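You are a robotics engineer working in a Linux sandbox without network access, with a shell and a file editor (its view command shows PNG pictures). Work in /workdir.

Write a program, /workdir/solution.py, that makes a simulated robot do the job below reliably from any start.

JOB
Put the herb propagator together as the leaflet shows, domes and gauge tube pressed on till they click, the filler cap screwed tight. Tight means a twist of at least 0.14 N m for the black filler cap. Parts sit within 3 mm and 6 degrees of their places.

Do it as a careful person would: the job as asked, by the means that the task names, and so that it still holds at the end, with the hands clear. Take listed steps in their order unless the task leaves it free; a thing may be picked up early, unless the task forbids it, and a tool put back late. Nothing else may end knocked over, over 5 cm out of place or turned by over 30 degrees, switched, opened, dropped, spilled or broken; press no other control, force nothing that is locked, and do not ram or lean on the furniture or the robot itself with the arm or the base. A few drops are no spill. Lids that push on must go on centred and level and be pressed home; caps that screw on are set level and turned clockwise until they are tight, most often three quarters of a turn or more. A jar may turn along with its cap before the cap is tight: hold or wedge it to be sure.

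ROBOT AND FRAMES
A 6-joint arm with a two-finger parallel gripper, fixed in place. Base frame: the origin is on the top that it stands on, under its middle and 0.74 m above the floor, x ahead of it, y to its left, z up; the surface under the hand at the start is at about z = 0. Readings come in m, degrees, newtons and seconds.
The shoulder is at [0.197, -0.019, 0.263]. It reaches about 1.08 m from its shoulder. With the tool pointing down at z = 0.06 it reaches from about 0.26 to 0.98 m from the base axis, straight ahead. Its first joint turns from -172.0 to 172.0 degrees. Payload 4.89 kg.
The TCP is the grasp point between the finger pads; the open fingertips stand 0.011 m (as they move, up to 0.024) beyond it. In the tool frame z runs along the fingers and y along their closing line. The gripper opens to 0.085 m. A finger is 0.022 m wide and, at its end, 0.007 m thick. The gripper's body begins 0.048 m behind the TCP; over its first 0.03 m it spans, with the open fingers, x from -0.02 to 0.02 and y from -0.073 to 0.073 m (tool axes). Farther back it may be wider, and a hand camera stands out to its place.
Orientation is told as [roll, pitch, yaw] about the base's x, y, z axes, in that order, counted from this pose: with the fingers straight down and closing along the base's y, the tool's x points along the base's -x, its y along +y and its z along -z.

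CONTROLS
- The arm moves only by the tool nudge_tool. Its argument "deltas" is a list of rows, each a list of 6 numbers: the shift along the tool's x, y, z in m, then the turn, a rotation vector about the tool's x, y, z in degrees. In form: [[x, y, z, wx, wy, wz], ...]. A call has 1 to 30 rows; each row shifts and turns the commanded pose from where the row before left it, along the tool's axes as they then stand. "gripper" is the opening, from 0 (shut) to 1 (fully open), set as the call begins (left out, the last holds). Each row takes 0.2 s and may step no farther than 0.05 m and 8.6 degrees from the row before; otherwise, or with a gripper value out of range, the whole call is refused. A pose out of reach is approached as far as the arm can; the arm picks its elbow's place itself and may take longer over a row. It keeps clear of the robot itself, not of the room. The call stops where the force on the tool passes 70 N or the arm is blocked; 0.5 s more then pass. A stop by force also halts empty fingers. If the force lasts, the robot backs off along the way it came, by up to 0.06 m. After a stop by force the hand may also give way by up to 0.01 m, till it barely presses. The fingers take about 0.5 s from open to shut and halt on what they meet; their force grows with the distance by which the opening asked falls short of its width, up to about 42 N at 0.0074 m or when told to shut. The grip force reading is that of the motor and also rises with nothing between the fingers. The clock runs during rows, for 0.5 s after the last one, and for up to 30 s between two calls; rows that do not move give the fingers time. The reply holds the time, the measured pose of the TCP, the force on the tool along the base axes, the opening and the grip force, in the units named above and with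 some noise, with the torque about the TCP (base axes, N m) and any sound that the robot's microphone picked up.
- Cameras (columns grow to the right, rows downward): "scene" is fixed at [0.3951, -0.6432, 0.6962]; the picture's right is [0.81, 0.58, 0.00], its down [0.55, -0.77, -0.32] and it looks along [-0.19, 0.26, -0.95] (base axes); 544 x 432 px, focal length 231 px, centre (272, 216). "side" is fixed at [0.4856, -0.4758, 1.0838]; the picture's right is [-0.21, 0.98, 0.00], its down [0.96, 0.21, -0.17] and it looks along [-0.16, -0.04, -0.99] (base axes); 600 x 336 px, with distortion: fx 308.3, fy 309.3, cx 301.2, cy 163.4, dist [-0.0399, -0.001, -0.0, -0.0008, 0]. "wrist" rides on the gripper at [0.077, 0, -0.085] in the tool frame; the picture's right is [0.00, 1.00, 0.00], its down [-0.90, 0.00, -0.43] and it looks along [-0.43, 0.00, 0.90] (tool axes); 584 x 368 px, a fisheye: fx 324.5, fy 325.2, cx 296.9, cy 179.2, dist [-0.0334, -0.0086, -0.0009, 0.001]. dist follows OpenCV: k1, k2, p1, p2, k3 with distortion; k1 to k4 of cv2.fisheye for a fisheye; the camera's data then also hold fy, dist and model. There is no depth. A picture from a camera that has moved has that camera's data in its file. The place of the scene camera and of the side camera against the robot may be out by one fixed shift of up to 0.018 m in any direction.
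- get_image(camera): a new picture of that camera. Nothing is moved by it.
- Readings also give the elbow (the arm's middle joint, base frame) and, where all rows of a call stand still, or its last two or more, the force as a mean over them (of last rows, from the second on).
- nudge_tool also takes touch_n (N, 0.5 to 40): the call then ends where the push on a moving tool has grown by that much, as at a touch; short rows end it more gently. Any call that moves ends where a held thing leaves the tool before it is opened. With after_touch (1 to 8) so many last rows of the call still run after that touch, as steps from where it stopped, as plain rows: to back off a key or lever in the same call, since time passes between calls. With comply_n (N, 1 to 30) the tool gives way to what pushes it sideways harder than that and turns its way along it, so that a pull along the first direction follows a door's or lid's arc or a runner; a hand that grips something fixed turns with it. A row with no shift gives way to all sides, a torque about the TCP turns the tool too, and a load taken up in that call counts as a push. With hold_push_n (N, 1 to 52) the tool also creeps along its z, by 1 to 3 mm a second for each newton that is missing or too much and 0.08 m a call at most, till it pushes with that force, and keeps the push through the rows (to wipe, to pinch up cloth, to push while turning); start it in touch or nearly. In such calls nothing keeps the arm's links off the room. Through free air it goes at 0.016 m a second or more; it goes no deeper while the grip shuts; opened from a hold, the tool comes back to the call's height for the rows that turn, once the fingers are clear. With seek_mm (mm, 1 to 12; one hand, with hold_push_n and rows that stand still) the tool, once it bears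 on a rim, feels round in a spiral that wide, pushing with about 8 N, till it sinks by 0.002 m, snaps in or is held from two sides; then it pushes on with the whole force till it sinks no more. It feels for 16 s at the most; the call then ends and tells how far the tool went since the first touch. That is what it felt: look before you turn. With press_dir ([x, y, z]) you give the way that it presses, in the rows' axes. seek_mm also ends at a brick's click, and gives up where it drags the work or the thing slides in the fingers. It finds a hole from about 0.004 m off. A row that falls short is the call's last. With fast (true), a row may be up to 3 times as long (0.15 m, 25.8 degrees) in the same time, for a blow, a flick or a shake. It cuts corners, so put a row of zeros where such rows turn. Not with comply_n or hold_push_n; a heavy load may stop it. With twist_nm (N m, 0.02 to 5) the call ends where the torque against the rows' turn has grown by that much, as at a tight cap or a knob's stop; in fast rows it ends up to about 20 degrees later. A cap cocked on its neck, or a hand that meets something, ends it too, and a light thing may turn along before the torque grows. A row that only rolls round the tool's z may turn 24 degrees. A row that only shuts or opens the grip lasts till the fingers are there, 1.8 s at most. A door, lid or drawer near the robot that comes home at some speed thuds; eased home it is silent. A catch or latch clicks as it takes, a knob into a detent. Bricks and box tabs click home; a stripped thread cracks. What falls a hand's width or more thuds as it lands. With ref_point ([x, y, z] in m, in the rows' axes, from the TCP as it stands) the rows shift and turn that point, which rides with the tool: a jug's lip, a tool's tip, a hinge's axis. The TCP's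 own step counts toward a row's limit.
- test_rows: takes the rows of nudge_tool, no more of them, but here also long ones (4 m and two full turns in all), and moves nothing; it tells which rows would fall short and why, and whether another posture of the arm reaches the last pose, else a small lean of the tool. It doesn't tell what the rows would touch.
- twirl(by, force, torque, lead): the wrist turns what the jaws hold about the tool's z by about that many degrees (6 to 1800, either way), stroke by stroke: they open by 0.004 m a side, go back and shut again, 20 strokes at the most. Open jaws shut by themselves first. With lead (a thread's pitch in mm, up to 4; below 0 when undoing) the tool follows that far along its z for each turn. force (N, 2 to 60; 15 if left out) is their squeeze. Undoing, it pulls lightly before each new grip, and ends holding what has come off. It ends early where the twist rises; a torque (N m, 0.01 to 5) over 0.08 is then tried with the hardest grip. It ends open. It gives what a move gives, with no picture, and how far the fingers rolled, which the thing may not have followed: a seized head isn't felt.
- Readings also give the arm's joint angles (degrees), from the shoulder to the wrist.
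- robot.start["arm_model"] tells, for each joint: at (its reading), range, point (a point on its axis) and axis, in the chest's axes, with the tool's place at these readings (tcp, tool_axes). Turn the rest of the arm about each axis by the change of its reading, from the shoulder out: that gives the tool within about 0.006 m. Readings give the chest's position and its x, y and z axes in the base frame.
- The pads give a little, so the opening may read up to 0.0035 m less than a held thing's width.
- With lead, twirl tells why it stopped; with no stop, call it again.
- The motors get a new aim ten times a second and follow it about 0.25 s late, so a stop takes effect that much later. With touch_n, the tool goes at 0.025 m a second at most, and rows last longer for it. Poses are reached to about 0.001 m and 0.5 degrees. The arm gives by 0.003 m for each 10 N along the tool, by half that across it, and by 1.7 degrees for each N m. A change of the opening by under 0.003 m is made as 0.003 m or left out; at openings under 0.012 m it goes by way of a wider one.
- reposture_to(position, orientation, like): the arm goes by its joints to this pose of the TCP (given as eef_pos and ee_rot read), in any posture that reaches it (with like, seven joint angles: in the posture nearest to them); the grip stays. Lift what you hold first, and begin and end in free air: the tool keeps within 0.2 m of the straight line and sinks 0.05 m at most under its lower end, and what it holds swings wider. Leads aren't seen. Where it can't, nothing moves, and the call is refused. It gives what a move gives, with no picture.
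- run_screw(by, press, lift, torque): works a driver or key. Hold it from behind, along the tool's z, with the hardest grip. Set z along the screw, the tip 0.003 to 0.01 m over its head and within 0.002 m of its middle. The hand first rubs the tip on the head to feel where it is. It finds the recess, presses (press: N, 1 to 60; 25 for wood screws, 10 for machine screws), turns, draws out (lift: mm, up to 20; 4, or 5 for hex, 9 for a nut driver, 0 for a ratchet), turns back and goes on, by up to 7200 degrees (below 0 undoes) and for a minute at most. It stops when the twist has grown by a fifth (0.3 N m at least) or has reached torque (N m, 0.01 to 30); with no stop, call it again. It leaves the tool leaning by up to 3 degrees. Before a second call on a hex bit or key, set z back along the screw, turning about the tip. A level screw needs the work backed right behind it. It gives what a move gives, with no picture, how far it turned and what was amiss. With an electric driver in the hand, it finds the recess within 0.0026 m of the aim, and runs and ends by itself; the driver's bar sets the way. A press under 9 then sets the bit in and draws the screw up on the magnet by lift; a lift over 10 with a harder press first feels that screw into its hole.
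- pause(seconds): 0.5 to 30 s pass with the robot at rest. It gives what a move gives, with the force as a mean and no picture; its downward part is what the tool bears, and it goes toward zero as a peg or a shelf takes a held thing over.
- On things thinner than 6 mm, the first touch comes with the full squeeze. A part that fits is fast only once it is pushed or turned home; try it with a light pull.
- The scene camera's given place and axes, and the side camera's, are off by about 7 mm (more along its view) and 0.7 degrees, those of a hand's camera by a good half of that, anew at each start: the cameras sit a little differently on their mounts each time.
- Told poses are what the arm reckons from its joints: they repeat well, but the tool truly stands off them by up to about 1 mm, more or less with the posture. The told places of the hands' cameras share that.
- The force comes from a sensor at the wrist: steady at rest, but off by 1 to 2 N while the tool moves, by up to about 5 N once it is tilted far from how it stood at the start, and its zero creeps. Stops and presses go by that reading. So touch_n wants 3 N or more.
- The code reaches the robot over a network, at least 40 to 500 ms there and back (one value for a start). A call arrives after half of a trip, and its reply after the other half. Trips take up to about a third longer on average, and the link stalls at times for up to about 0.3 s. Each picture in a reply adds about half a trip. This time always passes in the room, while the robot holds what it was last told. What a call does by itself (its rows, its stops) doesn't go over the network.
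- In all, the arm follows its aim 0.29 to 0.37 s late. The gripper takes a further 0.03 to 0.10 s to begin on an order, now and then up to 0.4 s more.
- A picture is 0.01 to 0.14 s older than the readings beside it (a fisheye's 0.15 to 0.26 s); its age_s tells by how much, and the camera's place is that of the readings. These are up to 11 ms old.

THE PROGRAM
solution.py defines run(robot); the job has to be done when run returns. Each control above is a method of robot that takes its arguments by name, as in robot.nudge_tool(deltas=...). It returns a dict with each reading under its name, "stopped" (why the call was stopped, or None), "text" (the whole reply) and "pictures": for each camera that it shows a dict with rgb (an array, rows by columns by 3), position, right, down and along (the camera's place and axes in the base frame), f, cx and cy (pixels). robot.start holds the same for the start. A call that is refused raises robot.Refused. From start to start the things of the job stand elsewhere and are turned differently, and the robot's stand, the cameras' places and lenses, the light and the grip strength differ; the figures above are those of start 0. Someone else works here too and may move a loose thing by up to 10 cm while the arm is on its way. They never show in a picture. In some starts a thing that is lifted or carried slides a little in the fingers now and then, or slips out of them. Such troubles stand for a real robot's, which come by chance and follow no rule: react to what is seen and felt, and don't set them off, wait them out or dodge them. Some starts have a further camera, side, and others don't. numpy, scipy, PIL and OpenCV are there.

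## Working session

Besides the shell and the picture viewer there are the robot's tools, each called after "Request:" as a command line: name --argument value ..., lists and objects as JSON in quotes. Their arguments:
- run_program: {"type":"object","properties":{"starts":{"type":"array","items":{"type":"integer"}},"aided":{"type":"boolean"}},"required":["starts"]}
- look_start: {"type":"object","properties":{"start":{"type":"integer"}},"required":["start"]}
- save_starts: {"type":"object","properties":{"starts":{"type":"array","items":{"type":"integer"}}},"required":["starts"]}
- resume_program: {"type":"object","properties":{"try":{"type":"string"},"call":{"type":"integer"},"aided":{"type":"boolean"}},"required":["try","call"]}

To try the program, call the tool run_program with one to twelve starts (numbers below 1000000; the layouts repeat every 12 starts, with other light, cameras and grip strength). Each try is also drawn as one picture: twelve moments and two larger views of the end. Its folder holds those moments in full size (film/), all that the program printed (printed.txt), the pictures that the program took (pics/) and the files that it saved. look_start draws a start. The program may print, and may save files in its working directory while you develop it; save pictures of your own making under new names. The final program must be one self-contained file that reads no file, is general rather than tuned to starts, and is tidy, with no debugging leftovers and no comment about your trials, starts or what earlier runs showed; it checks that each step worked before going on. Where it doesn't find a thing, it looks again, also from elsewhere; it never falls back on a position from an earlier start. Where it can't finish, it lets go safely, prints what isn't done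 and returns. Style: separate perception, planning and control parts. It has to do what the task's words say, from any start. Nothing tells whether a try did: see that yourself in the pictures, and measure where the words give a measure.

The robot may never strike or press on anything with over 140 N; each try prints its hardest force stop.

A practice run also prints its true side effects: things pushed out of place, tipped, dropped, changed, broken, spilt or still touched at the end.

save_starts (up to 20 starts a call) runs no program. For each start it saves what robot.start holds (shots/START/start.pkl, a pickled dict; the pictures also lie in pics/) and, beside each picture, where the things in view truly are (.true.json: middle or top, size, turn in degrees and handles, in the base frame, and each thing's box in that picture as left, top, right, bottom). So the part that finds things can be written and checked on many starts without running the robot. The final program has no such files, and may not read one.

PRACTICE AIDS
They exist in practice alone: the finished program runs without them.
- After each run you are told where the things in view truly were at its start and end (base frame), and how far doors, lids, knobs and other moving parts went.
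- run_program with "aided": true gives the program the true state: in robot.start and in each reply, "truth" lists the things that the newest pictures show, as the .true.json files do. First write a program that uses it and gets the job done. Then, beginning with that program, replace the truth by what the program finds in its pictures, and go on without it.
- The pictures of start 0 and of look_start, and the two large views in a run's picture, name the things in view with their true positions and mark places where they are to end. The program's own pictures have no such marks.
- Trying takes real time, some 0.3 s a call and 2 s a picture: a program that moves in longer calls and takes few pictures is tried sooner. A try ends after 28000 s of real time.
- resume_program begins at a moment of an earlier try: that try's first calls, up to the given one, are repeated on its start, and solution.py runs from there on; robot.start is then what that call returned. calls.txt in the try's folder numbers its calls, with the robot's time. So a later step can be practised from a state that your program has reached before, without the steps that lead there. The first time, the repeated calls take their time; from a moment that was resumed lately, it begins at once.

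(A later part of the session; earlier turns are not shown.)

View /workdir/dev/a.png

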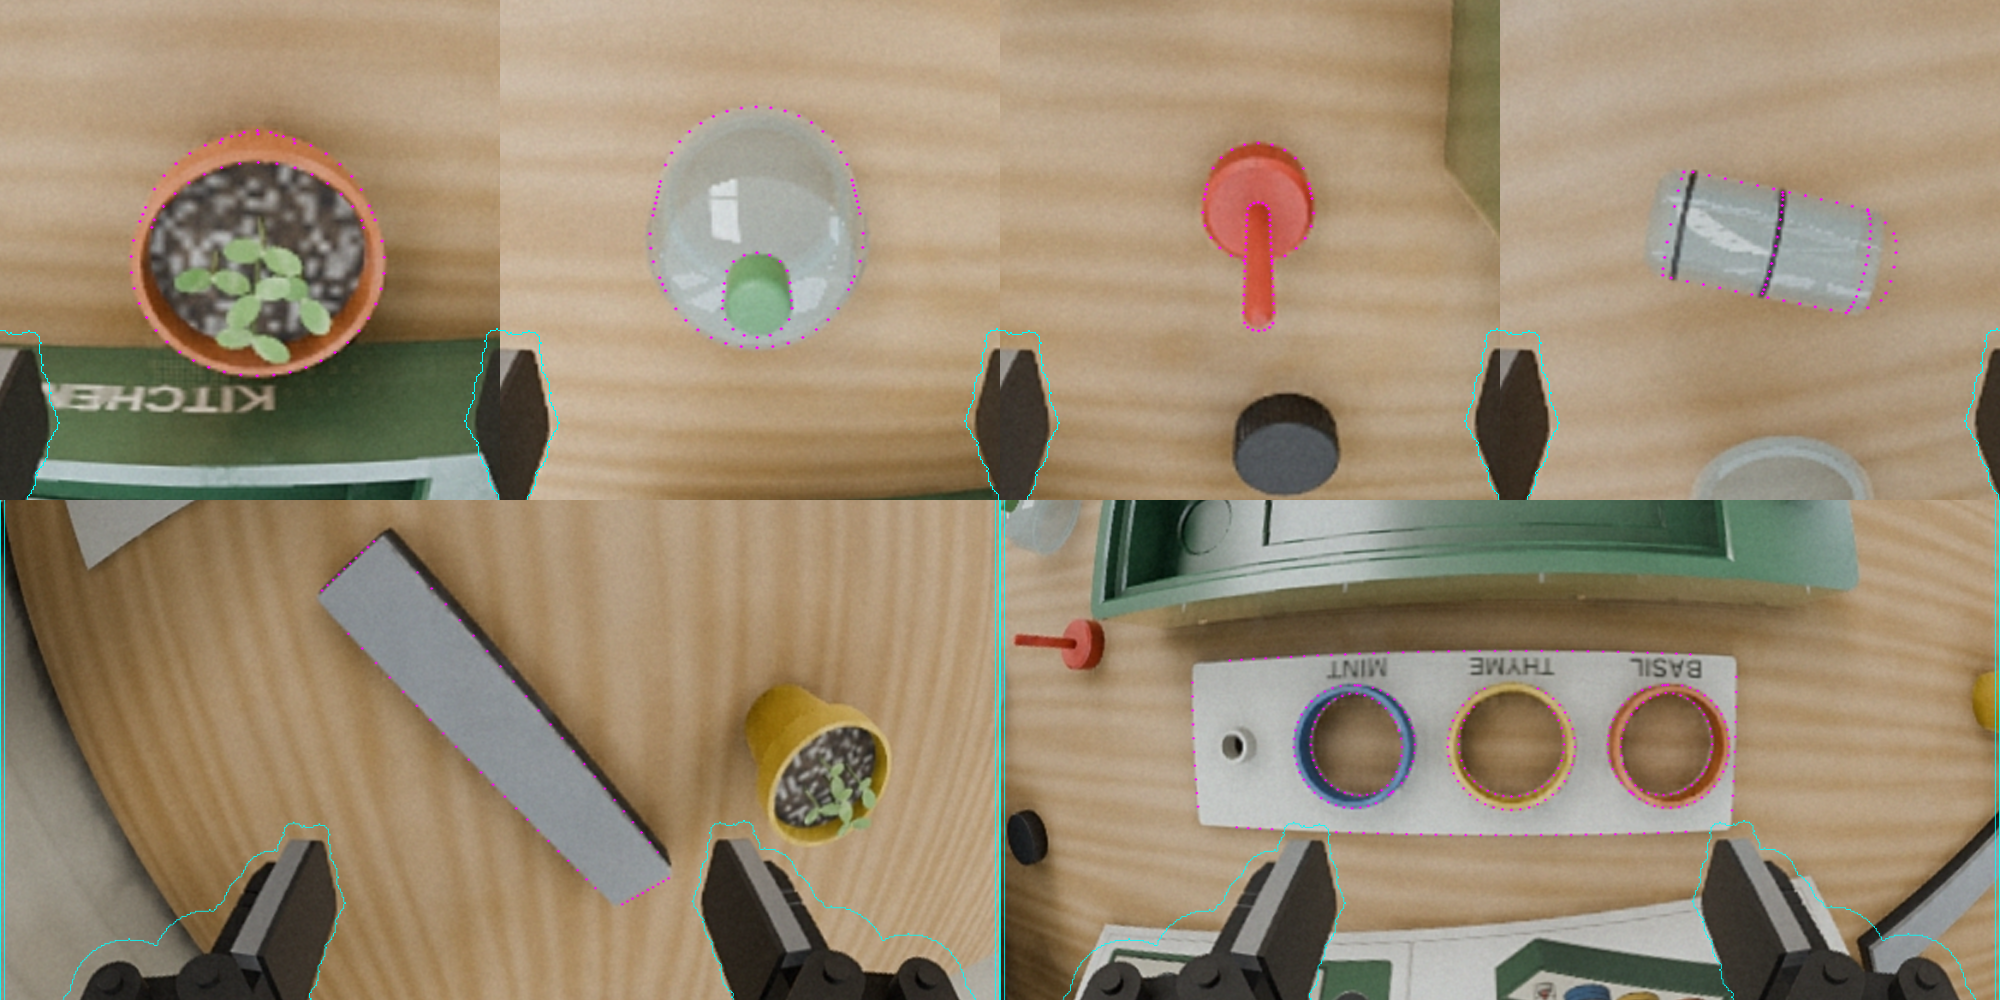

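```bash
cd /workdir; ls; ls dev src runs; cat dev/build.sh; wc -l src/* dev/*.py
```

```text
dev
pics
runs
shots
solution.py
src
start0
dev:
V7.pkl
V7b.pkl
a.png
b.png
base.py
build.sh
c.png
cam.py
cls.py
col.py
f1.py
f2.py
f3.py
fit.py
leaf.py
lib.py
m_scene.png
m_side.png
m_wrist.png
mont.py
mt.py
r.py
t.py
tab.py
tri.py

runs:
002_start11
003_start0
004_start7
005_start7

src:
1_geometry.py
2_models.py
3_perception.py
#!/bin/bash
cd /workdir; cat src/[1-6]_*.py > solution.py
for x in "$@"; do cat dev/$x.py >> solution.py; done
python3 -m py_compile solution.py && rm -rf __pycache__
  170 src/1_geometry.py
  172 src/2_models.py
  349 src/3_perception.py
   82 dev/base.py
   20 dev/cam.py
   33 dev/cls.py
   42 dev/col.py
   12 dev/f1.py
   29 dev/f2.py
   20 dev/f3.py
   91 dev/fit.py
   11 dev/leaf.py
   21 dev/lib.py
   13 dev/mont.py
   14 dev/mt.py
   19 dev/r.py
   20 dev/t.py
   11 dev/tab.py
   18 dev/tri.py
 1147 total
```

```bash
cd /workdir; cat src/1_geometry.py src/2_models.py
```

```text
"""Assembles the herb propagator in the order of its leaflet.

The wick bar and the float go into the trough, the deck goes over them, then follow the gauge tube, the
filler cap, the three pots and their domes. Every part is found with the hand camera, measured again in
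the fingers, set in by touch and checked in a picture before the next one is fetched.

Lengths are in metres and angles in degrees; a pose is a 4 x 4 matrix in the base frame.
"""
from dataclasses import dataclass, field
from functools import cached_property, lru_cache
from itertools import product

import cv2
import numpy as np
from scipy.spatial.transform import Rotation

MM = 0.001


class Trouble(Exception):
    """A step did not go as planned."""


# ======================================================================================================
# Geometry
# ======================================================================================================

def shift(x=0.0, y=0.0, z=0.0):
    pose = np.eye(4)
    pose[:3, 3] = x, y, z
    return pose


def turn(x=0.0, y=0.0, z=0.0):
    """The pose that turns by this rotation vector."""
    pose = np.eye(4)
    pose[:3, :3] = cv2.Rodrigues(np.radians([x, y, z]))[0]
    return pose


def inverse(pose):
    return np.linalg.inv(pose)


def carry(pose, points):
    return np.asarray(points) @ pose[:3, :3].T + pose[:3, 3]


def difference(start, end):
    """The shift and the rotation vector from one pose to another, in the axes of the first."""
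    step = inverse(start) @ end
    return np.r_[step[:3, 3], Rotation.from_matrix(step[:3, :3]).as_rotvec(degrees=True)]


def displacement(step):
    return shift(*step[:3]) @ turn(*step[3:])


def separation(start, end):
    """The distance and the angle between two poses."""
    step = difference(start, end)
    return np.linalg.norm(step[:3]), np.linalg.norm(step[3:])


def heading(vector):
    return np.degrees(np.arctan2(vector[1], vector[0]))


def lean(pose):
    """The angle between a pose's z axis and the vertical."""
    return np.degrees(np.arccos(np.clip(pose[2, 2], -1, 1)))


def unit(vectors):
    return vectors / np.maximum(np.linalg.norm(vectors, axis=-1, keepdims=True), 1e-12)


def segment(start, end, spacing):
    """Evenly spread points along a line, and its direction at each."""
    start, end = np.asarray(start, float), np.asarray(end, float)
    count = max(1, int(np.linalg.norm(end - start) / spacing))
    share = (np.arange(count)[:, None] + 0.5) / count
    return start + share * (end - start), np.tile(unit(end - start), (count, 1))


class Block:
    """A box between two corners, given in millimetres."""

    def __init__(self, low, high, frame=np.eye(4)):
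        self.half = (np.array(high) - low) * MM / 2
        self.frame = frame @ shift(*(np.array(high) + low) * MM / 2)
        self.corners = carry(self.frame, np.array(list(product((-1, 1), repeat=3))) * self.half)
        ticks = [np.linspace(-h, h, 2 + int(h / 0.012)) for h in self.half]
        self.surface = carry(self.frame, np.array(list(product(*ticks))))

    def distance(self, points):
        excess = np.abs((points - self.frame[:3, 3]) @ self.frame[:3, :3]) - self.half
        return np.linalg.norm(np.maximum(excess, 0), axis=-1) + np.minimum(excess.max(-1), 0)

    def outline(self, eye):
        """The edges of the top face, and those against the background unless the top faces the eye."""
        eye = carry(inverse(self.frame), eye)
        for along, first, second in ((0, 1, 2), (1, 0, 2), (2, 0, 1)):
            for one, two in product((-1, 1), repeat=2):
                seen = one * eye[first] > self.half[first], two * eye[second] > self.half[second]
                if eye[2] > self.half[2]:
                    wanted = second == 2 and two == 1
                else:
                    wanted = seen[0] != seen[1]
                if wanted:
                    middle, reach = np.zeros(3), np.zeros(3)
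                    middle[[first, second]] = one * self.half[first], two * self.half[second]
                    reach[along] = 0.85 * self.half[along]
                    spacing = min(0.007, reach[along] / 5)
                    yield segment(*carry(self.frame, [middle - reach, middle + reach]), spacing)


class Lathe:
    """A solid turned about a vertical axis at x, from a counter-clockwise section (r, z) in millimetres."""

    def __init__(self, section, x=0.0):
        self.section = np.array(section) * MM
        self.centre = np.array([x * MM, 0, 0])
        self.sides = np.roll(self.section, -1, 0) - self.section
        self.normals = unit(self.sides[:, ::-1] * (1, -1))
        self.corners = np.concatenate([self.circle(r, z, 16)[0] for r, z in self.section if r])
        self.surface = np.concatenate([self.circle(r, z, 8)[0] for r, z in self.section if r])

    def circle(self, radius, height, count):
        angles = np.arange(count) * 2 * np.pi / count
        outward = np.stack([np.cos(angles), np.sin(angles), np.zeros(count)], 1)
        return self.centre + outward * radius + (0, 0, height), outward

    def distance(self, points):
        flat = np.stack([np.hypot(points[..., 0] - self.centre[0], points[..., 1]), points[..., 2]], -1)
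        offset = flat[..., None, :] - self.section
        share = np.clip((offset * self.sides).sum(-1) / (self.sides ** 2).sum(-1), 0, 1)
        gaps = np.linalg.norm(offset - share[..., None] * self.sides, axis=-1)
        on_axis = (self.section[:, 0] == 0) & (self.sides[:, 0] == 0)
        spans = (offset[..., 1] >= 0) != (offset[..., 1] >= self.sides[:, 1])
        crossed = spans & ((offset * self.normals).sum(-1) * self.normals[:, 0] < 0)
        return gaps[..., ~on_axis].min(-1) * np.where(crossed.sum(-1) % 2, -1, 1)

    def outline(self, eye):
        """The arcs and lines along which the surface turns away from the eye."""
        for index, (radius, height) in enumerate(self.section):
            if radius:
                points, outward = self.circle(radius, height, int(np.clip(radius / 0.0006, 16, 44)))
                sight = unit(eye - points)
                flat = np.stack([(sight * outward).sum(1), sight[:, 2]], 1)
                before, after = flat @ self.normals[index - 1], flat @ self.normals[index]
                wanted = (before * after < 0) & (np.minimum(abs(before), abs(after)) > 0.03)
                yield points[wanted], np.cross((0, 0, 1), outward[wanted])
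            (across, up), (out, rise) = self.normals[index], self.sides[index]
            sight = eye - self.centre
            if radius and across > 0.1 and abs(rise) > 4 * MM:
                cosine = (radius - up / across * (sight[2] - height)) / np.hypot(*sight[:2])
                for sign in (-1, 1) if abs(cosine) < 0.92 else ():
                    angle = np.arctan2(sight[1], sight[0]) + sign * np.arccos(cosine)
                    way = np.array([np.cos(angle), np.sin(angle), 0])
                    foot = self.centre + radius * way + (0, 0, height)
                    yield segment(foot, foot + out * way + (0, 0, rise), 3.5 * MM)


def disc(radius, low, high, x=0.0):
    return Lathe([(0, low), (radius, low), (radius, high), (0, high)], x)


def ring(inner, outer, low, high, x=0.0):
    return Lathe([(inner, low), (outer, low), (outer, high), (inner, high)], x)


# ======================================================================================================
# Models of the kit and of the robot
# ======================================================================================================

WOOD, PALE, DARK, GREEN, BLUE, YELLOW, ORANGE, RED, HIDDEN = range(9)
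TOOL_DOWN = turn(y=180)


@dataclass(eq=False)
class Shape:
    """What is known of one kind of thing, in its own frame: z up, the origin under its middle."""
    solids: list                                    # what the hand can meet and the eye cannot see through
    paint: list = ()                                # (convex solid, its colours), the key colour first
    edges: list = ()                                # solids whose outline shows sharply
    bands: list = ()                                # (radius, height) of dark lines round the axis
    spin: int = 1                                   # in how many ways it looks alike about z; 0 if round
    rests: list = field(default_factory=list)       # other turns in which it can lie still

    @cached_property
    def corners(self):
        return np.concatenate([solid.corners for solid in self.solids])

    @cached_property
    def middle(self):
        return (self.corners.min(0) + self.corners.max(0)) / 2

    @cached_property
    def radius(self):
        return np.linalg.norm(self.corners - self.middle, axis=1).max()

    @cached_property
    def surface(self):
        return np.concatenate([solid.surface for solid in self.solids])

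    @cached_property
    def likenesses(self):
        """The turns about z that leave it unchanged."""
        count = self.spin or 24
        return [turn(z=360 * index / count) for index in range(count)]

    def resting(self, attitude, x, y, floor=0.0):
        """Its pose when it lies in this attitude with its middle over (x, y)."""
        middle = carry(attitude, self.middle)
        return shift(x - middle[0], y - middle[1], floor - carry(attitude, self.corners)[:, 2].min()) @ attitude


@dataclass(eq=False)
class Thing:
    name: str
    shape: Shape
    pose: np.ndarray = None

    @property
    def middle(self):
        return carry(self.pose, self.shape.middle)

    def distance(self, points, within=0.06):
        """The signed distance of points from it; only a lower bound where they are further than within."""
        gaps = np.linalg.norm(points - self.middle, axis=-1) - self.shape.radius
        near = gaps < within
        if near.any():
            local = carry(inverse(self.pose), points[near])
            gaps[near] = np.min([solid.distance(local) for solid in self.shape.solids], 0)
        return gaps


RING_PLACES = {ORANGE: -100.5, YELLOW: -28.5, BLUE: 43.5}
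COLLAR_PLACE, NECK_PLACE = 106.5, -140.0


def trough_shape():
    body, neck = Block((-175, -52.5, 0), (175, 52.5, 56.6)), ring(10.8, 14, 56.6, 70.2, NECK_PLACE)
    walls = [Block((-175, -52.5, 0), (175, 52.5, 5)), Block((-175, -52.5, 0), (-110, 52.5, 56.6)),
             Block((166, -52.5, 0), (175, 52.5, 56.6)), Block((159, -52.5, 0), (175, 52.5, 50)),
             Block((-175, 43, 0), (175, 52.5, 56.6)), Block((-175, 36.5, 0), (175, 52.5, 50)),
             Block((-175, -52.5, 0), (175, -43, 56.6)), Block((-175, -52.5, 0), (175, -36.5, 50))]
    return Shape(walls + [neck], [(body, (GREEN,)), (neck, ())], [body, neck])


def deck_shape():
    plate, collar = Block((-137, -42.5, 0), (137, 42.5, 5.6)), ring(6, 8.8, 5.6, 16, COLLAR_PLACE)
    rings = {colour: ring(24.1, 27.6, 5.6, 19, x) for colour, x in RING_PLACES.items()}
    paint = [(plate, (PALE,))] + [(solid, (colour,)) for colour, solid in rings.items()]
    paint += [(disc(23, 19, 19.1, x), ()) for x in RING_PLACES.values()]
    return Shape([plate, collar, *rings.values()], paint, [plate, *rings.values()])


def wick_shape():
    bar = Block((-95, -17, 0), (95, 17, 18.5))
    felt = Block((-94.5, -16.7, 18), (94.5, 16.7, 18.5))
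    return Shape([bar], [(felt, (PALE,)), (bar, (DARK,))], [felt], spin=2)


def float_shape():
    body, stem = disc(14.8, 0, 15), disc(3, 15, 67.5)
    return Shape([body, stem], [(body, (RED,)), (stem, (RED, ORANGE))], [body, stem], spin=0, rests=[turn(y=103)])


def tube_shape():
    body = Lathe([(0, 0), (12.3, 0), (12.3, 45), (8.5, 50), (0, 50)])
    return Shape([body], [(body, (PALE, DARK))], [body], [(12.4, 22.5), (12.4, 42.5)], spin=0, rests=[turn(y=90)])


def cap_shape():
    body = disc(17.8, 0, 16)
    return Shape([body], [(body, (DARK,))], [body], spin=0, rests=[turn(y=90)])


def pot_shape(colour):
    cone = Lathe([(0, 0), (17.5, 0), (23.7, 40.4), (0, 40.4)])
    band, soil = ring(25.4, 28, 40.4, 52.4), disc(25.4, 40.4, 45)
    paint = [(cone, (colour,)), (band, (colour,)), (disc(23, 52.4, 52.5), (DARK, PALE, GREEN))]
    return Shape([cone, band, soil, disc(13, 45, 66)], paint, [cone, band], spin=0, rests=[turn(y=75.4)])


def dome_shape():
    body = Lathe([(0, 0), (25, 0), (27.5, 5), (26, 32), (22, 44), (12, 50), (0, 51)])
    knob = disc(7, 51, 62)
    return Shape([body, knob], [(body, (PALE,)), (knob, (GREEN,))], [body, knob], spin=0, rests=[turn(y=93)])


def leaflet_shape():
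    """The easel, with its origin under the middle of the sheet's foot and x toward the reader."""
    sheet = Block((-305, -210, -3), (0, 210, 0), turn(y=60))
    back = [Block((-195, -210, 0), (-75, 210, 130)), Block((-195, -210, 0), (-130, 210, 230))]
    return Shape([sheet] + back, [(sheet, (PALE, GREEN, DARK))], [sheet])


def stand_shape():
    plate, pedestal = Block((-128, -218, 68), (153, 133, 102)), disc(115, 0, 70)
    column = Lathe([(0, 100), (80, 100), (65, 160), (65, 340), (0, 340)], 60)
    pole = Block((-112, -197, 100), (-52, -137, 1000))
    return Shape([plate, pedestal, column, pole])


TROUGH, DECK, WICK, FLOAT = trough_shape(), deck_shape(), wick_shape(), float_shape()
TUBE, CAP, DOME, LEAFLET = tube_shape(), cap_shape(), dome_shape(), leaflet_shape()
POTS = {colour: pot_shape(colour) for colour in RING_PLACES}
STAND = Thing("stand", stand_shape(), np.eye(4))

FULL_OPENING = 0.085
CAMERA_IN_TOOL = shift(0.077, 0, -0.085) @ turn(y=-25.5) @ turn(z=90)


def fingertip(opening):
    """How far the fingertips stand beyond the TCP."""
    return np.sqrt(0.0575 ** 2 - (opening / 2 - 0.0057) ** 2) - 0.033


@lru_cache(maxsize=None)
def hand_balls(opening):
    """Balls (x, y, z, radius) that fill the gripper, in the tool frame."""
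    half, tip = opening / 2, fingertip(opening)
    swing = np.arcsin(0.037 / 0.0575) - np.arcsin((half - 0.0057) / 0.0575) - np.radians(11)
    knuckle, heel = (half + 0.0075, tip - 0.0445), (half + 0.0255, tip - 0.051)
    driver = (0.0306 + 0.032 * np.cos(swing), -0.0835 + 0.032 * np.sin(swing))
    links = [((half + 0.004, tip - 0.004), (half + 0.004, tip - 0.034), 0.007, 0.004),
             ((half + 0.001, tip - 0.001), (half + 0.007, tip - 0.001), 0.010, 0.001),
             ((half + 0.008, tip - 0.014), (half + 0.010, tip - 0.036), 0.006, 0.005),
             (knuckle, heel, 0.007, 0.007), (heel, driver, 0.007, 0.008), (knuckle, (0.0132, -0.0775), 0.013, 0.007)]
    balls = []
    for start, end, breadth, radius in links:
        for y, z in np.linspace(start, end, 2 + int(np.hypot(*np.subtract(end, start)) / 0.009)):
            balls += [(x, side * y, z, radius) for x in (-breadth, 0, breadth) for side in (-1, 1)]
    return np.array(balls)


WRIST_BALLS = np.array([(0, 0, -0.103, 0.042), (0, 0, -0.14, 0.045), (0, 0, -0.185, 0.048),
                        (0.085, 0, -0.092, 0.024), (0.055, 0, -0.105, 0.015)]
                       + [(-0.04, y, z, 0.02) for y in (-0.01, 0.01) for z in (-0.072, -0.105)])
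```

```bash
cd /workdir; cat src/3_perception.py
```

```text
# ======================================================================================================
# Perception
# ======================================================================================================

# Each material spans a line, from pale to deep, in the plane of log(R / G) and log(G / B).
HUES = {WOOD: ((0.135, 0.18), (0.27, 0.48)), PALE: ((-0.07, -0.08), (0.05, 0.07)),
        GREEN: ((-0.12, 0.09), (-0.65, 0.4)), BLUE: ((-0.22, -0.17), (-0.6, -0.35)),
        YELLOW: ((0.16, 0.44), (0.28, 1.6)), ORANGE: ((0.36, 0.28), (0.7, 1.3)), RED: ((0.5, 0.12), (1.4, 0.7))}
WOOD_HUE = np.float32([0.18, 0.25])
PLAN_PIXEL, PLAN_REACH = 0.002, 0.8


def classify_colours(rgb):
    """Names the material at each pixel, with the wooden top as the reference for cast and brightness."""
    log = np.log(cv2.GaussianBlur(rgb.astype(np.float32), (0, 0), 0.7) + 8)
    hue, light = log[..., :2] - log[..., 1:], log.mean(2)
    woody = (hue[..., 0] > 0.08) & (hue[..., 0] < 0.32) & (hue[..., 1] > np.maximum(0.13, 0.9 * hue[..., 0]))
    woody &= light > 4.55
    wood, level = (np.median(hue[woody], 0), np.median(light[woody])) if woody.mean() > 0.02 else (WOOD_HUE, 5.0)
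    white = (wood - WOOD_HUE) / 2
    for radius in (0.09, 0.05):
        near = (np.linalg.norm(hue - white, axis=2) < radius) & (light > level - 0.2)
        white = (hue[near].sum(0) + 200 * white) / (near.sum() + 200)
    hue = np.float32((hue - white) * np.clip(np.linalg.norm(WOOD_HUE) / np.linalg.norm(wood - white), 0.85, 1.2))
    gaps = []
    for pale, deep in np.float32(list(HUES.values())):
        share = np.clip((hue - pale) @ (deep - pale) / ((deep - pale) ** 2).sum(), 0, 1)
        gaps.append(((hue - pale - share[..., None] * (deep - pale)) ** 2).sum(2))
    labels = np.uint8(list(HUES))[np.argmin(gaps, 0)]
    # Sheen bleaches the wood, so grey is told from it by the warmth of the wood nearby.
    warmth = hue @ unit(WOOD_HUE)
    plain = (labels == WOOD) | (labels == PALE)
    bare = np.float32(plain & (warmth > 0.1))
    nearby = (cv2.blur(warmth * bare, (61, 61)) + 0.003) / (cv2.blur(bare, (61, 61)) + 0.01)
    labels[plain] = np.where(warmth > np.minimum(0.55 * nearby, 0.155), WOOD, PALE)[plain]
    labels[(labels == PALE) & (light < level - 0.3)] = DARK
    labels[plain & (light < level - 0.9)] = DARK
    return labels


class View:
    """A picture and the camera that took it. The camera's axes are right, down and along."""

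    def __init__(self, picture, mount=np.eye(4), opening=None):
        self.picture, self.mount, self.opening = picture, mount, opening
        self.height, self.width = picture["rgb"].shape[:2]
        self.told = shift(*picture["position"])
        axes = np.array([picture[name] for name in ("right", "down", "along")]).T
        self.told[:3, :3] = Rotation.from_matrix(axes).as_matrix()

    @property
    def camera(self):
        return self.told @ self.mount

    @property
    def eye(self):
        return self.camera[:3, 3]

    def project(self, points):
        """The pixels of points; those behind the camera land far outside the picture."""
        x, y, z = np.moveaxis(carry(inverse(self.camera), points), -1, 0)
        lens, off_axis = self.picture.get("dist"), np.maximum(np.hypot(x, y), 1e-9)
        if self.picture.get("model") == "fisheye":
            angle = np.arctan2(off_axis, z)
            radius = angle * np.polyval([*lens[3::-1], 1], angle ** 2)
        else:
            radius = off_axis / np.maximum(z, 1e-6)
            if lens is not None:
                radius = radius * np.polyval([lens[4], lens[1], lens[0], 1], np.minimum(radius, 2) ** 2)
        scale = np.where(z > 0.1 * off_axis, radius, 10) / off_axis
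        focal = self.picture["f"], self.picture.get("fy", self.picture["f"])
        return np.stack([x * scale, y * scale], -1) * focal + (self.picture["cx"], self.picture["cy"])

    @cached_property
    def blind(self):
        """The pixels that show the fingers or the picture's border."""
        mask = np.ones((self.height, self.width), np.uint8)
        mask[3:-3, 3:-3] = 0
        if self.opening is not None:
            balls = hand_balls(round(self.opening, 3))
            centres = carry(self.told @ inverse(CAMERA_IN_TOOL), balls[:, :3])
            sizes = 1.3 * balls[:, 3] * self.picture["f"] / np.linalg.norm(centres - self.eye, axis=1) + 3
            for (column, row), size in zip(self.project(centres), sizes):
                cv2.circle(mask, (int(column), int(row)), int(size), 1, -1)
        return mask

    def shows(self, points):
        column, row = np.moveaxis(self.project(points).round().astype(int), -1, 0)
        return self.blind[row.clip(0, self.height - 1), column.clip(0, self.width - 1)] == 0

    @cached_property
    def tones(self):
        lab = cv2.cvtColor(self.picture["rgb"].astype(np.float32) / 255, cv2.COLOR_RGB2Lab)
        return cv2.GaussianBlur(lab, (0, 0), 0.7) * np.float32([1, 2, 2])

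    @cached_property
    def plan(self):
        return Plan(self)


class Plan:
    """A picture's materials, cast onto the table top as seen from the camera."""

    def __init__(self, view):
        self.eye = view.eye.copy()
        reach = min(PLAN_REACH, 2.2 * self.eye[2])
        self.origin = self.eye[:2] - reach
        ticks = np.arange(0, 2 * reach, PLAN_PIXEL)
        x, y = np.meshgrid(self.origin[0] + ticks, self.origin[1] + ticks)
        pixels = view.project(np.stack([x, y, 0 * x], -1)).astype(np.float32)
        labels = np.where(view.blind, HIDDEN, classify_colours(view.picture["rgb"])).astype(np.uint8)
        self.labels = cv2.remap(labels, pixels, None, cv2.INTER_NEAREST, borderValue=HIDDEN)

    def cast(self, points):
        """The plan's pixels behind points."""
        drop = self.eye[2] / np.maximum(self.eye[2] - points[..., 2:], 0.12 * self.eye[2])
        return (self.eye[:2] + (points[..., :2] - self.eye[:2]) * drop - self.origin) / PLAN_PIXEL

    def place(self, pixel, height):
        """The point at this height that is seen against a pixel of the plan."""
        ground = self.origin + np.asarray(pixel) * PLAN_PIXEL
        return ground + (self.eye[:2] - ground) * height / self.eye[2]

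    def without(self, things):
        """The materials, with all that these things cover marked as hidden."""
        labels = self.labels.copy()
        for thing in things:
            for solid in [solid for solid, _ in thing.shape.paint] or thing.shape.solids:
                hull = cv2.convexHull(self.cast(carry(thing.pose, solid.corners)).round().astype(np.int32))
                cv2.fillConvexPoly(labels, hull, HIDDEN)
                cv2.polylines(labels, [hull], True, HIDDEN, 3)
        return labels


def window(labels, low, size):
    """A part of a plan, hidden where it runs over the border."""
    move = np.float32([[1, 0, -low[0]], [0, 1, -low[1]]])
    return cv2.warpAffine(labels, move, tuple(map(int, size)), flags=cv2.INTER_NEAREST, borderValue=HIDDEN)


def match_colours(plan, labels, shape, pose, reach):
    """Slides the shape's coloured silhouette over the plan. Returns the best agreement (0 to 1) and pose."""
    stride = 1 + int(shape.radius / 0.07)
    pieces = [(carry(pose, solid.corners), colours) for solid, colours in shape.paint]
    pieces.sort(key=lambda piece: piece[0][:, 2].mean())
    hulls = [plan.cast(corners) / stride for corners, _ in pieces]
    low = np.floor(np.min([hull.min(0) for hull in hulls], 0)) - 5
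    size = (np.max([hull.max(0) for hull in hulls], 0) - low + 6).astype(int)
    groups = list({colours for _, colours in pieces})
    drawing = np.zeros(size[::-1], np.uint8)
    for hull, (_, colours) in zip(hulls, pieces):
        points = cv2.convexHull(((hull - low) * 8).round().astype(np.int32))
        cv2.fillConvexPoly(drawing, points, 1 + groups.index(colours), shift=3)
    body = np.uint8(drawing > 0)
    surround = cv2.dilate(body, np.ones((9, 9))) - cv2.dilate(body, np.ones((3, 3)))
    slack = int(reach / PLAN_PIXEL / stride) + 1
    seen = window(labels, (low - slack) * stride, (size + 2 * slack) * stride)[::stride, ::stride]
    visible = np.float32(seen != HIDDEN)

    def share(values, mask, doubt):
        """The mean of the values under the mask; hidden pixels count a little, at the doubtful value."""
        mask = np.float32(mask)
        known = cv2.matchTemplate(visible, mask, cv2.TM_CCORR)
        unknown = 0.35 * (mask.sum() - known)
        return (cv2.matchTemplate(np.float32(values), mask, cv2.TM_CCORR) + doubt * unknown) / (known + unknown)

    masks = [(colours, drawing == 1 + index) for index, colours in enumerate(groups) if colours]
    masks = [(colours, mask) for colours, mask in masks if mask.sum() > 3]
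    inside = np.average([share(np.isin(seen, colours), mask, 0.0) for colours, mask in masks], 0,
                        [mask.sum() ** 0.25 for _, mask in masks])
    apart = np.where(seen == WOOD, 1.0, 0.5) * ~np.isin(seen, (*shape.paint[0][1], HIDDEN))
    scores = inside * share(apart, surround, 0.6)
    row, column = np.unravel_index(scores.argmax(), scores.shape)
    height = np.mean([corners[:, 2].mean() for corners, _ in pieces[:1]])
    offset = (np.array([column, row]) - slack) * stride * PLAN_PIXEL * (1 - height / plan.eye[2])
    return float(scores[row, column]), shift(*offset) @ pose


def match_turned(plan, labels, shape, attitude, place, reach, floor=0.0):
    """The best match of a shape that lies near a place, over all its headings."""
    if shape.spin == 0 and lean(attitude) < 1:
        return match_colours(plan, labels, shape, shape.resting(attitude, *place, floor), reach)
    step = 10 if shape.radius > 0.07 else 15
    best = max((match_colours(plan, labels, shape, shape.resting(turn(z=angle) @ attitude, *place, floor), reach)
                for angle in range(0, 360 // max(shape.spin, 1), step)), key=lambda match: match[0])
    for angle in (step / 2, step / 4, step / 8):
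        centre = shift(*carry(best[1], shape.middle))
        turned = [centre @ turn(z=sign * angle) @ inverse(centre) @ best[1] for sign in (-1, 0, 1)]
        best = max((match_colours(plan, labels, shape, pose, 0.15 * shape.radius) for pose in turned),
                   key=lambda match: match[0])
    return best


def colour_spots(plan, labels, shape, count):
    """Places where the shape's key colour stands out in a patch of about its size."""
    solid, colours = shape.paint[0]
    spread = np.sqrt(np.prod(np.ptp(solid.corners, axis=0)[:2])) / PLAN_PIXEL / 2 / 2.5
    mask = cv2.resize(np.float32(labels == colours[0]), None, fx=0.5, fy=0.5, interpolation=cv2.INTER_AREA)
    strength = cv2.GaussianBlur(mask, (0, 0), spread) - cv2.GaussianBlur(mask, (0, 0), 2.2 * spread)
    peaks = np.argwhere((strength == cv2.dilate(strength, np.ones((int(3 * spread) | 1,) * 2))) & (strength > 0.05))
    peaks = peaks[np.argsort(-strength[tuple(peaks.T)])]
    height = solid.corners[:, 2].mean()
    return [plan.place(2 * peak[::-1] + 0.5, height) for peak in peaks[:count]]


def detect(views, shape, known, attitudes, near=None, reach=np.inf, floor=0.0):
    """Matches (agreement, pose) of a shape in the views, the best first and one for each place."""
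    matches = []
    for view in views:
        labels = view.plan.without(known)
        spots = colour_spots(view.plan, labels, shape, 20)
        spots = [spot for spot in spots if near is None or np.linalg.norm(spot - near[:2]) < reach + shape.radius]
        for spot, attitude in product(spots[:3 if shape.radius > 0.12 else 8], attitudes):
            matches.append(match_turned(view.plan, labels, shape, attitude, spot, 0.75 * shape.radius, floor))
    found = []
    for agreement, pose in sorted(matches, key=lambda match: -match[0]):
        middle = carry(pose, shape.middle)
        if all(np.linalg.norm(middle - carry(other, shape.middle)) > shape.radius for _, other in found):
            found.append((agreement, pose))
    return found


def in_sight(points, eye, things):
    """Which points no thing hides from the eye."""
    steps = np.r_[np.arange(1.5, 20, 1.5), np.arange(20, 100, 4), np.arange(100, 400, 12)] * MM
    lengths = np.linalg.norm(eye - points, axis=1)
    rays = points[:, None] + np.minimum(steps, lengths[:, None])[..., None] * unit(eye - points)[:, None]
    free = np.ones(len(points), bool)
    for thing in things:
        free[free] = thing.distance(rays[free], 0.0).min(1, initial=1.0) > -0.4 * MM
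    return free


class Trace:
    """How strongly a picture shows an edge at each offset across points of a thing's predicted outline."""
    STEP = 0.5

    def __init__(self, view, thing, others, reach):
        eye = carry(inverse(thing.pose), view.eye)
        lines = [line for solid in thing.shape.edges for line in solid.outline(eye)]
        edge_count = sum(len(points) for points, _ in lines)
        for radius, height in thing.shape.bands:
            points, outward = thing.shape.solids[0].circle(radius * MM, height * MM, 40)
            facing = (unit(eye - points) * outward).sum(1) > 0.25
            lines.append((points[facing], np.cross((0, 0, 1), outward[facing])))
        points = carry(thing.pose, np.concatenate([points for points, _ in lines]))
        ways = np.concatenate([ways for _, ways in lines]) @ thing.pose[:3, :3].T
        wanted = view.shows(points)
        wanted[wanted] = in_sight(points[wanted], view.eye, [thing] + [other for other in others if other is not thing])
        self.points, self.is_band = points[wanted], (np.arange(len(points)) >= edge_count)[wanted]
        pixels = view.project(self.points)
        along = unit(view.project(self.points + 1e-4 * ways[wanted]) - pixels)
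        across = along[:, ::-1] * (-1, 1)
        self.gradient = np.stack([((view.project(self.points + step) - pixels) * across).sum(1) / 1e-5
                                  for step in 1e-5 * np.eye(3)], 1)
        self.offsets = np.arange(-reach, reach + self.STEP, self.STEP)
        self.strength = np.zeros((len(pixels), len(self.offsets)))
        if len(pixels):
            self.measure(view, pixels, along, across)

    def measure(self, view, pixels, along, across):
        offsets = np.r_[self.offsets[0] - self.STEP * np.arange(4, 0, -1), self.offsets,
                        self.offsets[-1] + self.STEP * np.arange(1, 5)]
        grid = pixels[:, None] + offsets[:, None] * across[:, None]
        tones = np.mean([cv2.remap(view.tones, np.float32(grid + step * along[:, None]), None, cv2.INTER_CUBIC,
                                   borderMode=cv2.BORDER_REPLICATE) for step in (-2, -1, 0, 1, 2)], 0)
        steps = np.linalg.norm(tones[:, 6:-2] - tones[:, 2:-6], axis=2)
        dips = np.maximum(np.minimum(tones[:, 8:, 0], tones[:, :-8, 0]) - tones[:, 4:-4, 0], 0)
        self.strength = np.where(self.is_band[:, None], 2 * dips, steps)

    def jacobian(self, frame):
        """How many pixels each point moves across its edge as the thing shifts and turns in this frame."""
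        torque = np.cross(self.points - frame[:3, 3], self.gradient) * np.radians(1)
        return np.hstack([self.gradient @ frame[:3, :3], torque @ frame[:3, :3]])


def solve_edges(traces, jacobian, spread, used):
    """The step that lays the outlines onto the pictures' edges, and the share of each trace that agrees.

    spread is how far each unknown may be off, and used how far it has been moved already.
    """
    offsets, strength = traces[0].offsets, np.concatenate([trace.strength for trace in traces])
    votes = strength ** 2 / (strength ** 2 + 8.0 ** 2)
    rows, random = np.arange(len(strength)), np.random.default_rng(0)
    scaled, step = jacobian * spread, np.zeros(len(spread))
    used = used / np.maximum(spread, 1e-12)
    width = min(1.0, 0.6 * offsets[-1] / max(np.sqrt((scaled ** 2).sum(1).mean()), 1e-9))
    for narrowing in (1.0, 0.5, 0.25):
        trials = step + width * narrowing * np.vstack([0 * step, random.normal(size=(600, len(step)))])
        columns = ((trials @ scaled.T - offsets[0]) / Trace.STEP).round().astype(int)
        gains = votes[rows, columns.clip(0, len(offsets) - 1)] * ((columns >= 0) & (columns < len(offsets)))
        step = trials[(gains.sum(1) - 0.004 * len(rows) * ((trials + used) ** 2).sum(1)).argmax()]
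    before, peak, after = strength[:, :-2], strength[:, 1:-1], strength[:, 2:]
    is_peak = (peak >= before) & (peak > after) & (peak > 3.0)
    places = offsets[1:-1] + Trace.STEP * 0.5 * (before - after) / np.minimum(before - 2 * peak + after, -1e-6)
    for scale in (1.5, 1.0, 0.7, 0.5, 0.5):
        misses = places - (scaled @ step)[:, None]
        trust = is_peak * votes[:, 1:-1] / (1 + (misses / scale) ** 2) ** 2
        chosen = trust.argmax(1)
        miss, weight = misses[rows, chosen] * is_peak[rows, chosen], trust[rows, chosen] / 1.0 ** 2
        normal = scaled.T @ (scaled * weight[:, None]) + np.eye(len(step))
        step = step + np.linalg.solve(normal, scaled.T @ (weight * miss) - step - used)
    agrees = is_peak[rows, chosen] & (abs(miss) < 1.1)
    return step * spread, np.split(agrees, np.cumsum([len(trace.points) for trace in traces])[:-1])


@dataclass
class Group:
    """Things that move as one, and how far they may be off along and about the axes of a frame."""
    things: list
    frame: np.ndarray
    spread: tuple


def fit_edges(views, groups, others, mount_spread=(0,) * 6, reaches=(10, 4, 3)):
    """Moves the groups, and if asked the camera on its mount, onto the edges that the views show.

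    Returns for each thing how many of its outline's points were in sight and what share met an edge.
    """
    spread = np.concatenate([group.spread for group in groups] + [mount_spread]).astype(float)
    used, support = np.zeros(len(spread)), {}
    for reach in reaches:
        traces, blocks, owners = [], [], []
        for view, (index, group) in product(views, enumerate(groups)):
            for thing in group.things:
                trace = Trace(view, thing, others, reach)
                block = np.zeros((len(trace.points), len(spread)))
                block[:, 6 * index:6 * index + 6] = trace.jacobian(group.frame)
                block[:, -6:] = -trace.jacobian(view.camera)
                traces.append(trace)
                blocks.append(block)
                owners.append(thing)
        if sum(map(len, blocks)) < 8:
            return {thing: (0, 0.0) for thing in owners}
        step, agreements = solve_edges(traces, np.vstack(blocks), spread, used)
        used += step
        for index, group in enumerate(groups):
            move = group.frame @ displacement(step[6 * index:6 * index + 6]) @ inverse(group.frame)
            group.frame = move @ group.frame
            for thing in group.things:
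                thing.pose = move @ thing.pose
        for view in views:
            view.mount = view.mount @ displacement(step[-6:])
        for thing in owners:
            hits = np.concatenate([hit for hit, owner in zip(agreements, owners) if owner is thing])
            support[thing] = len(hits), hits.sum() / max(len(hits), 1)
    return support
```

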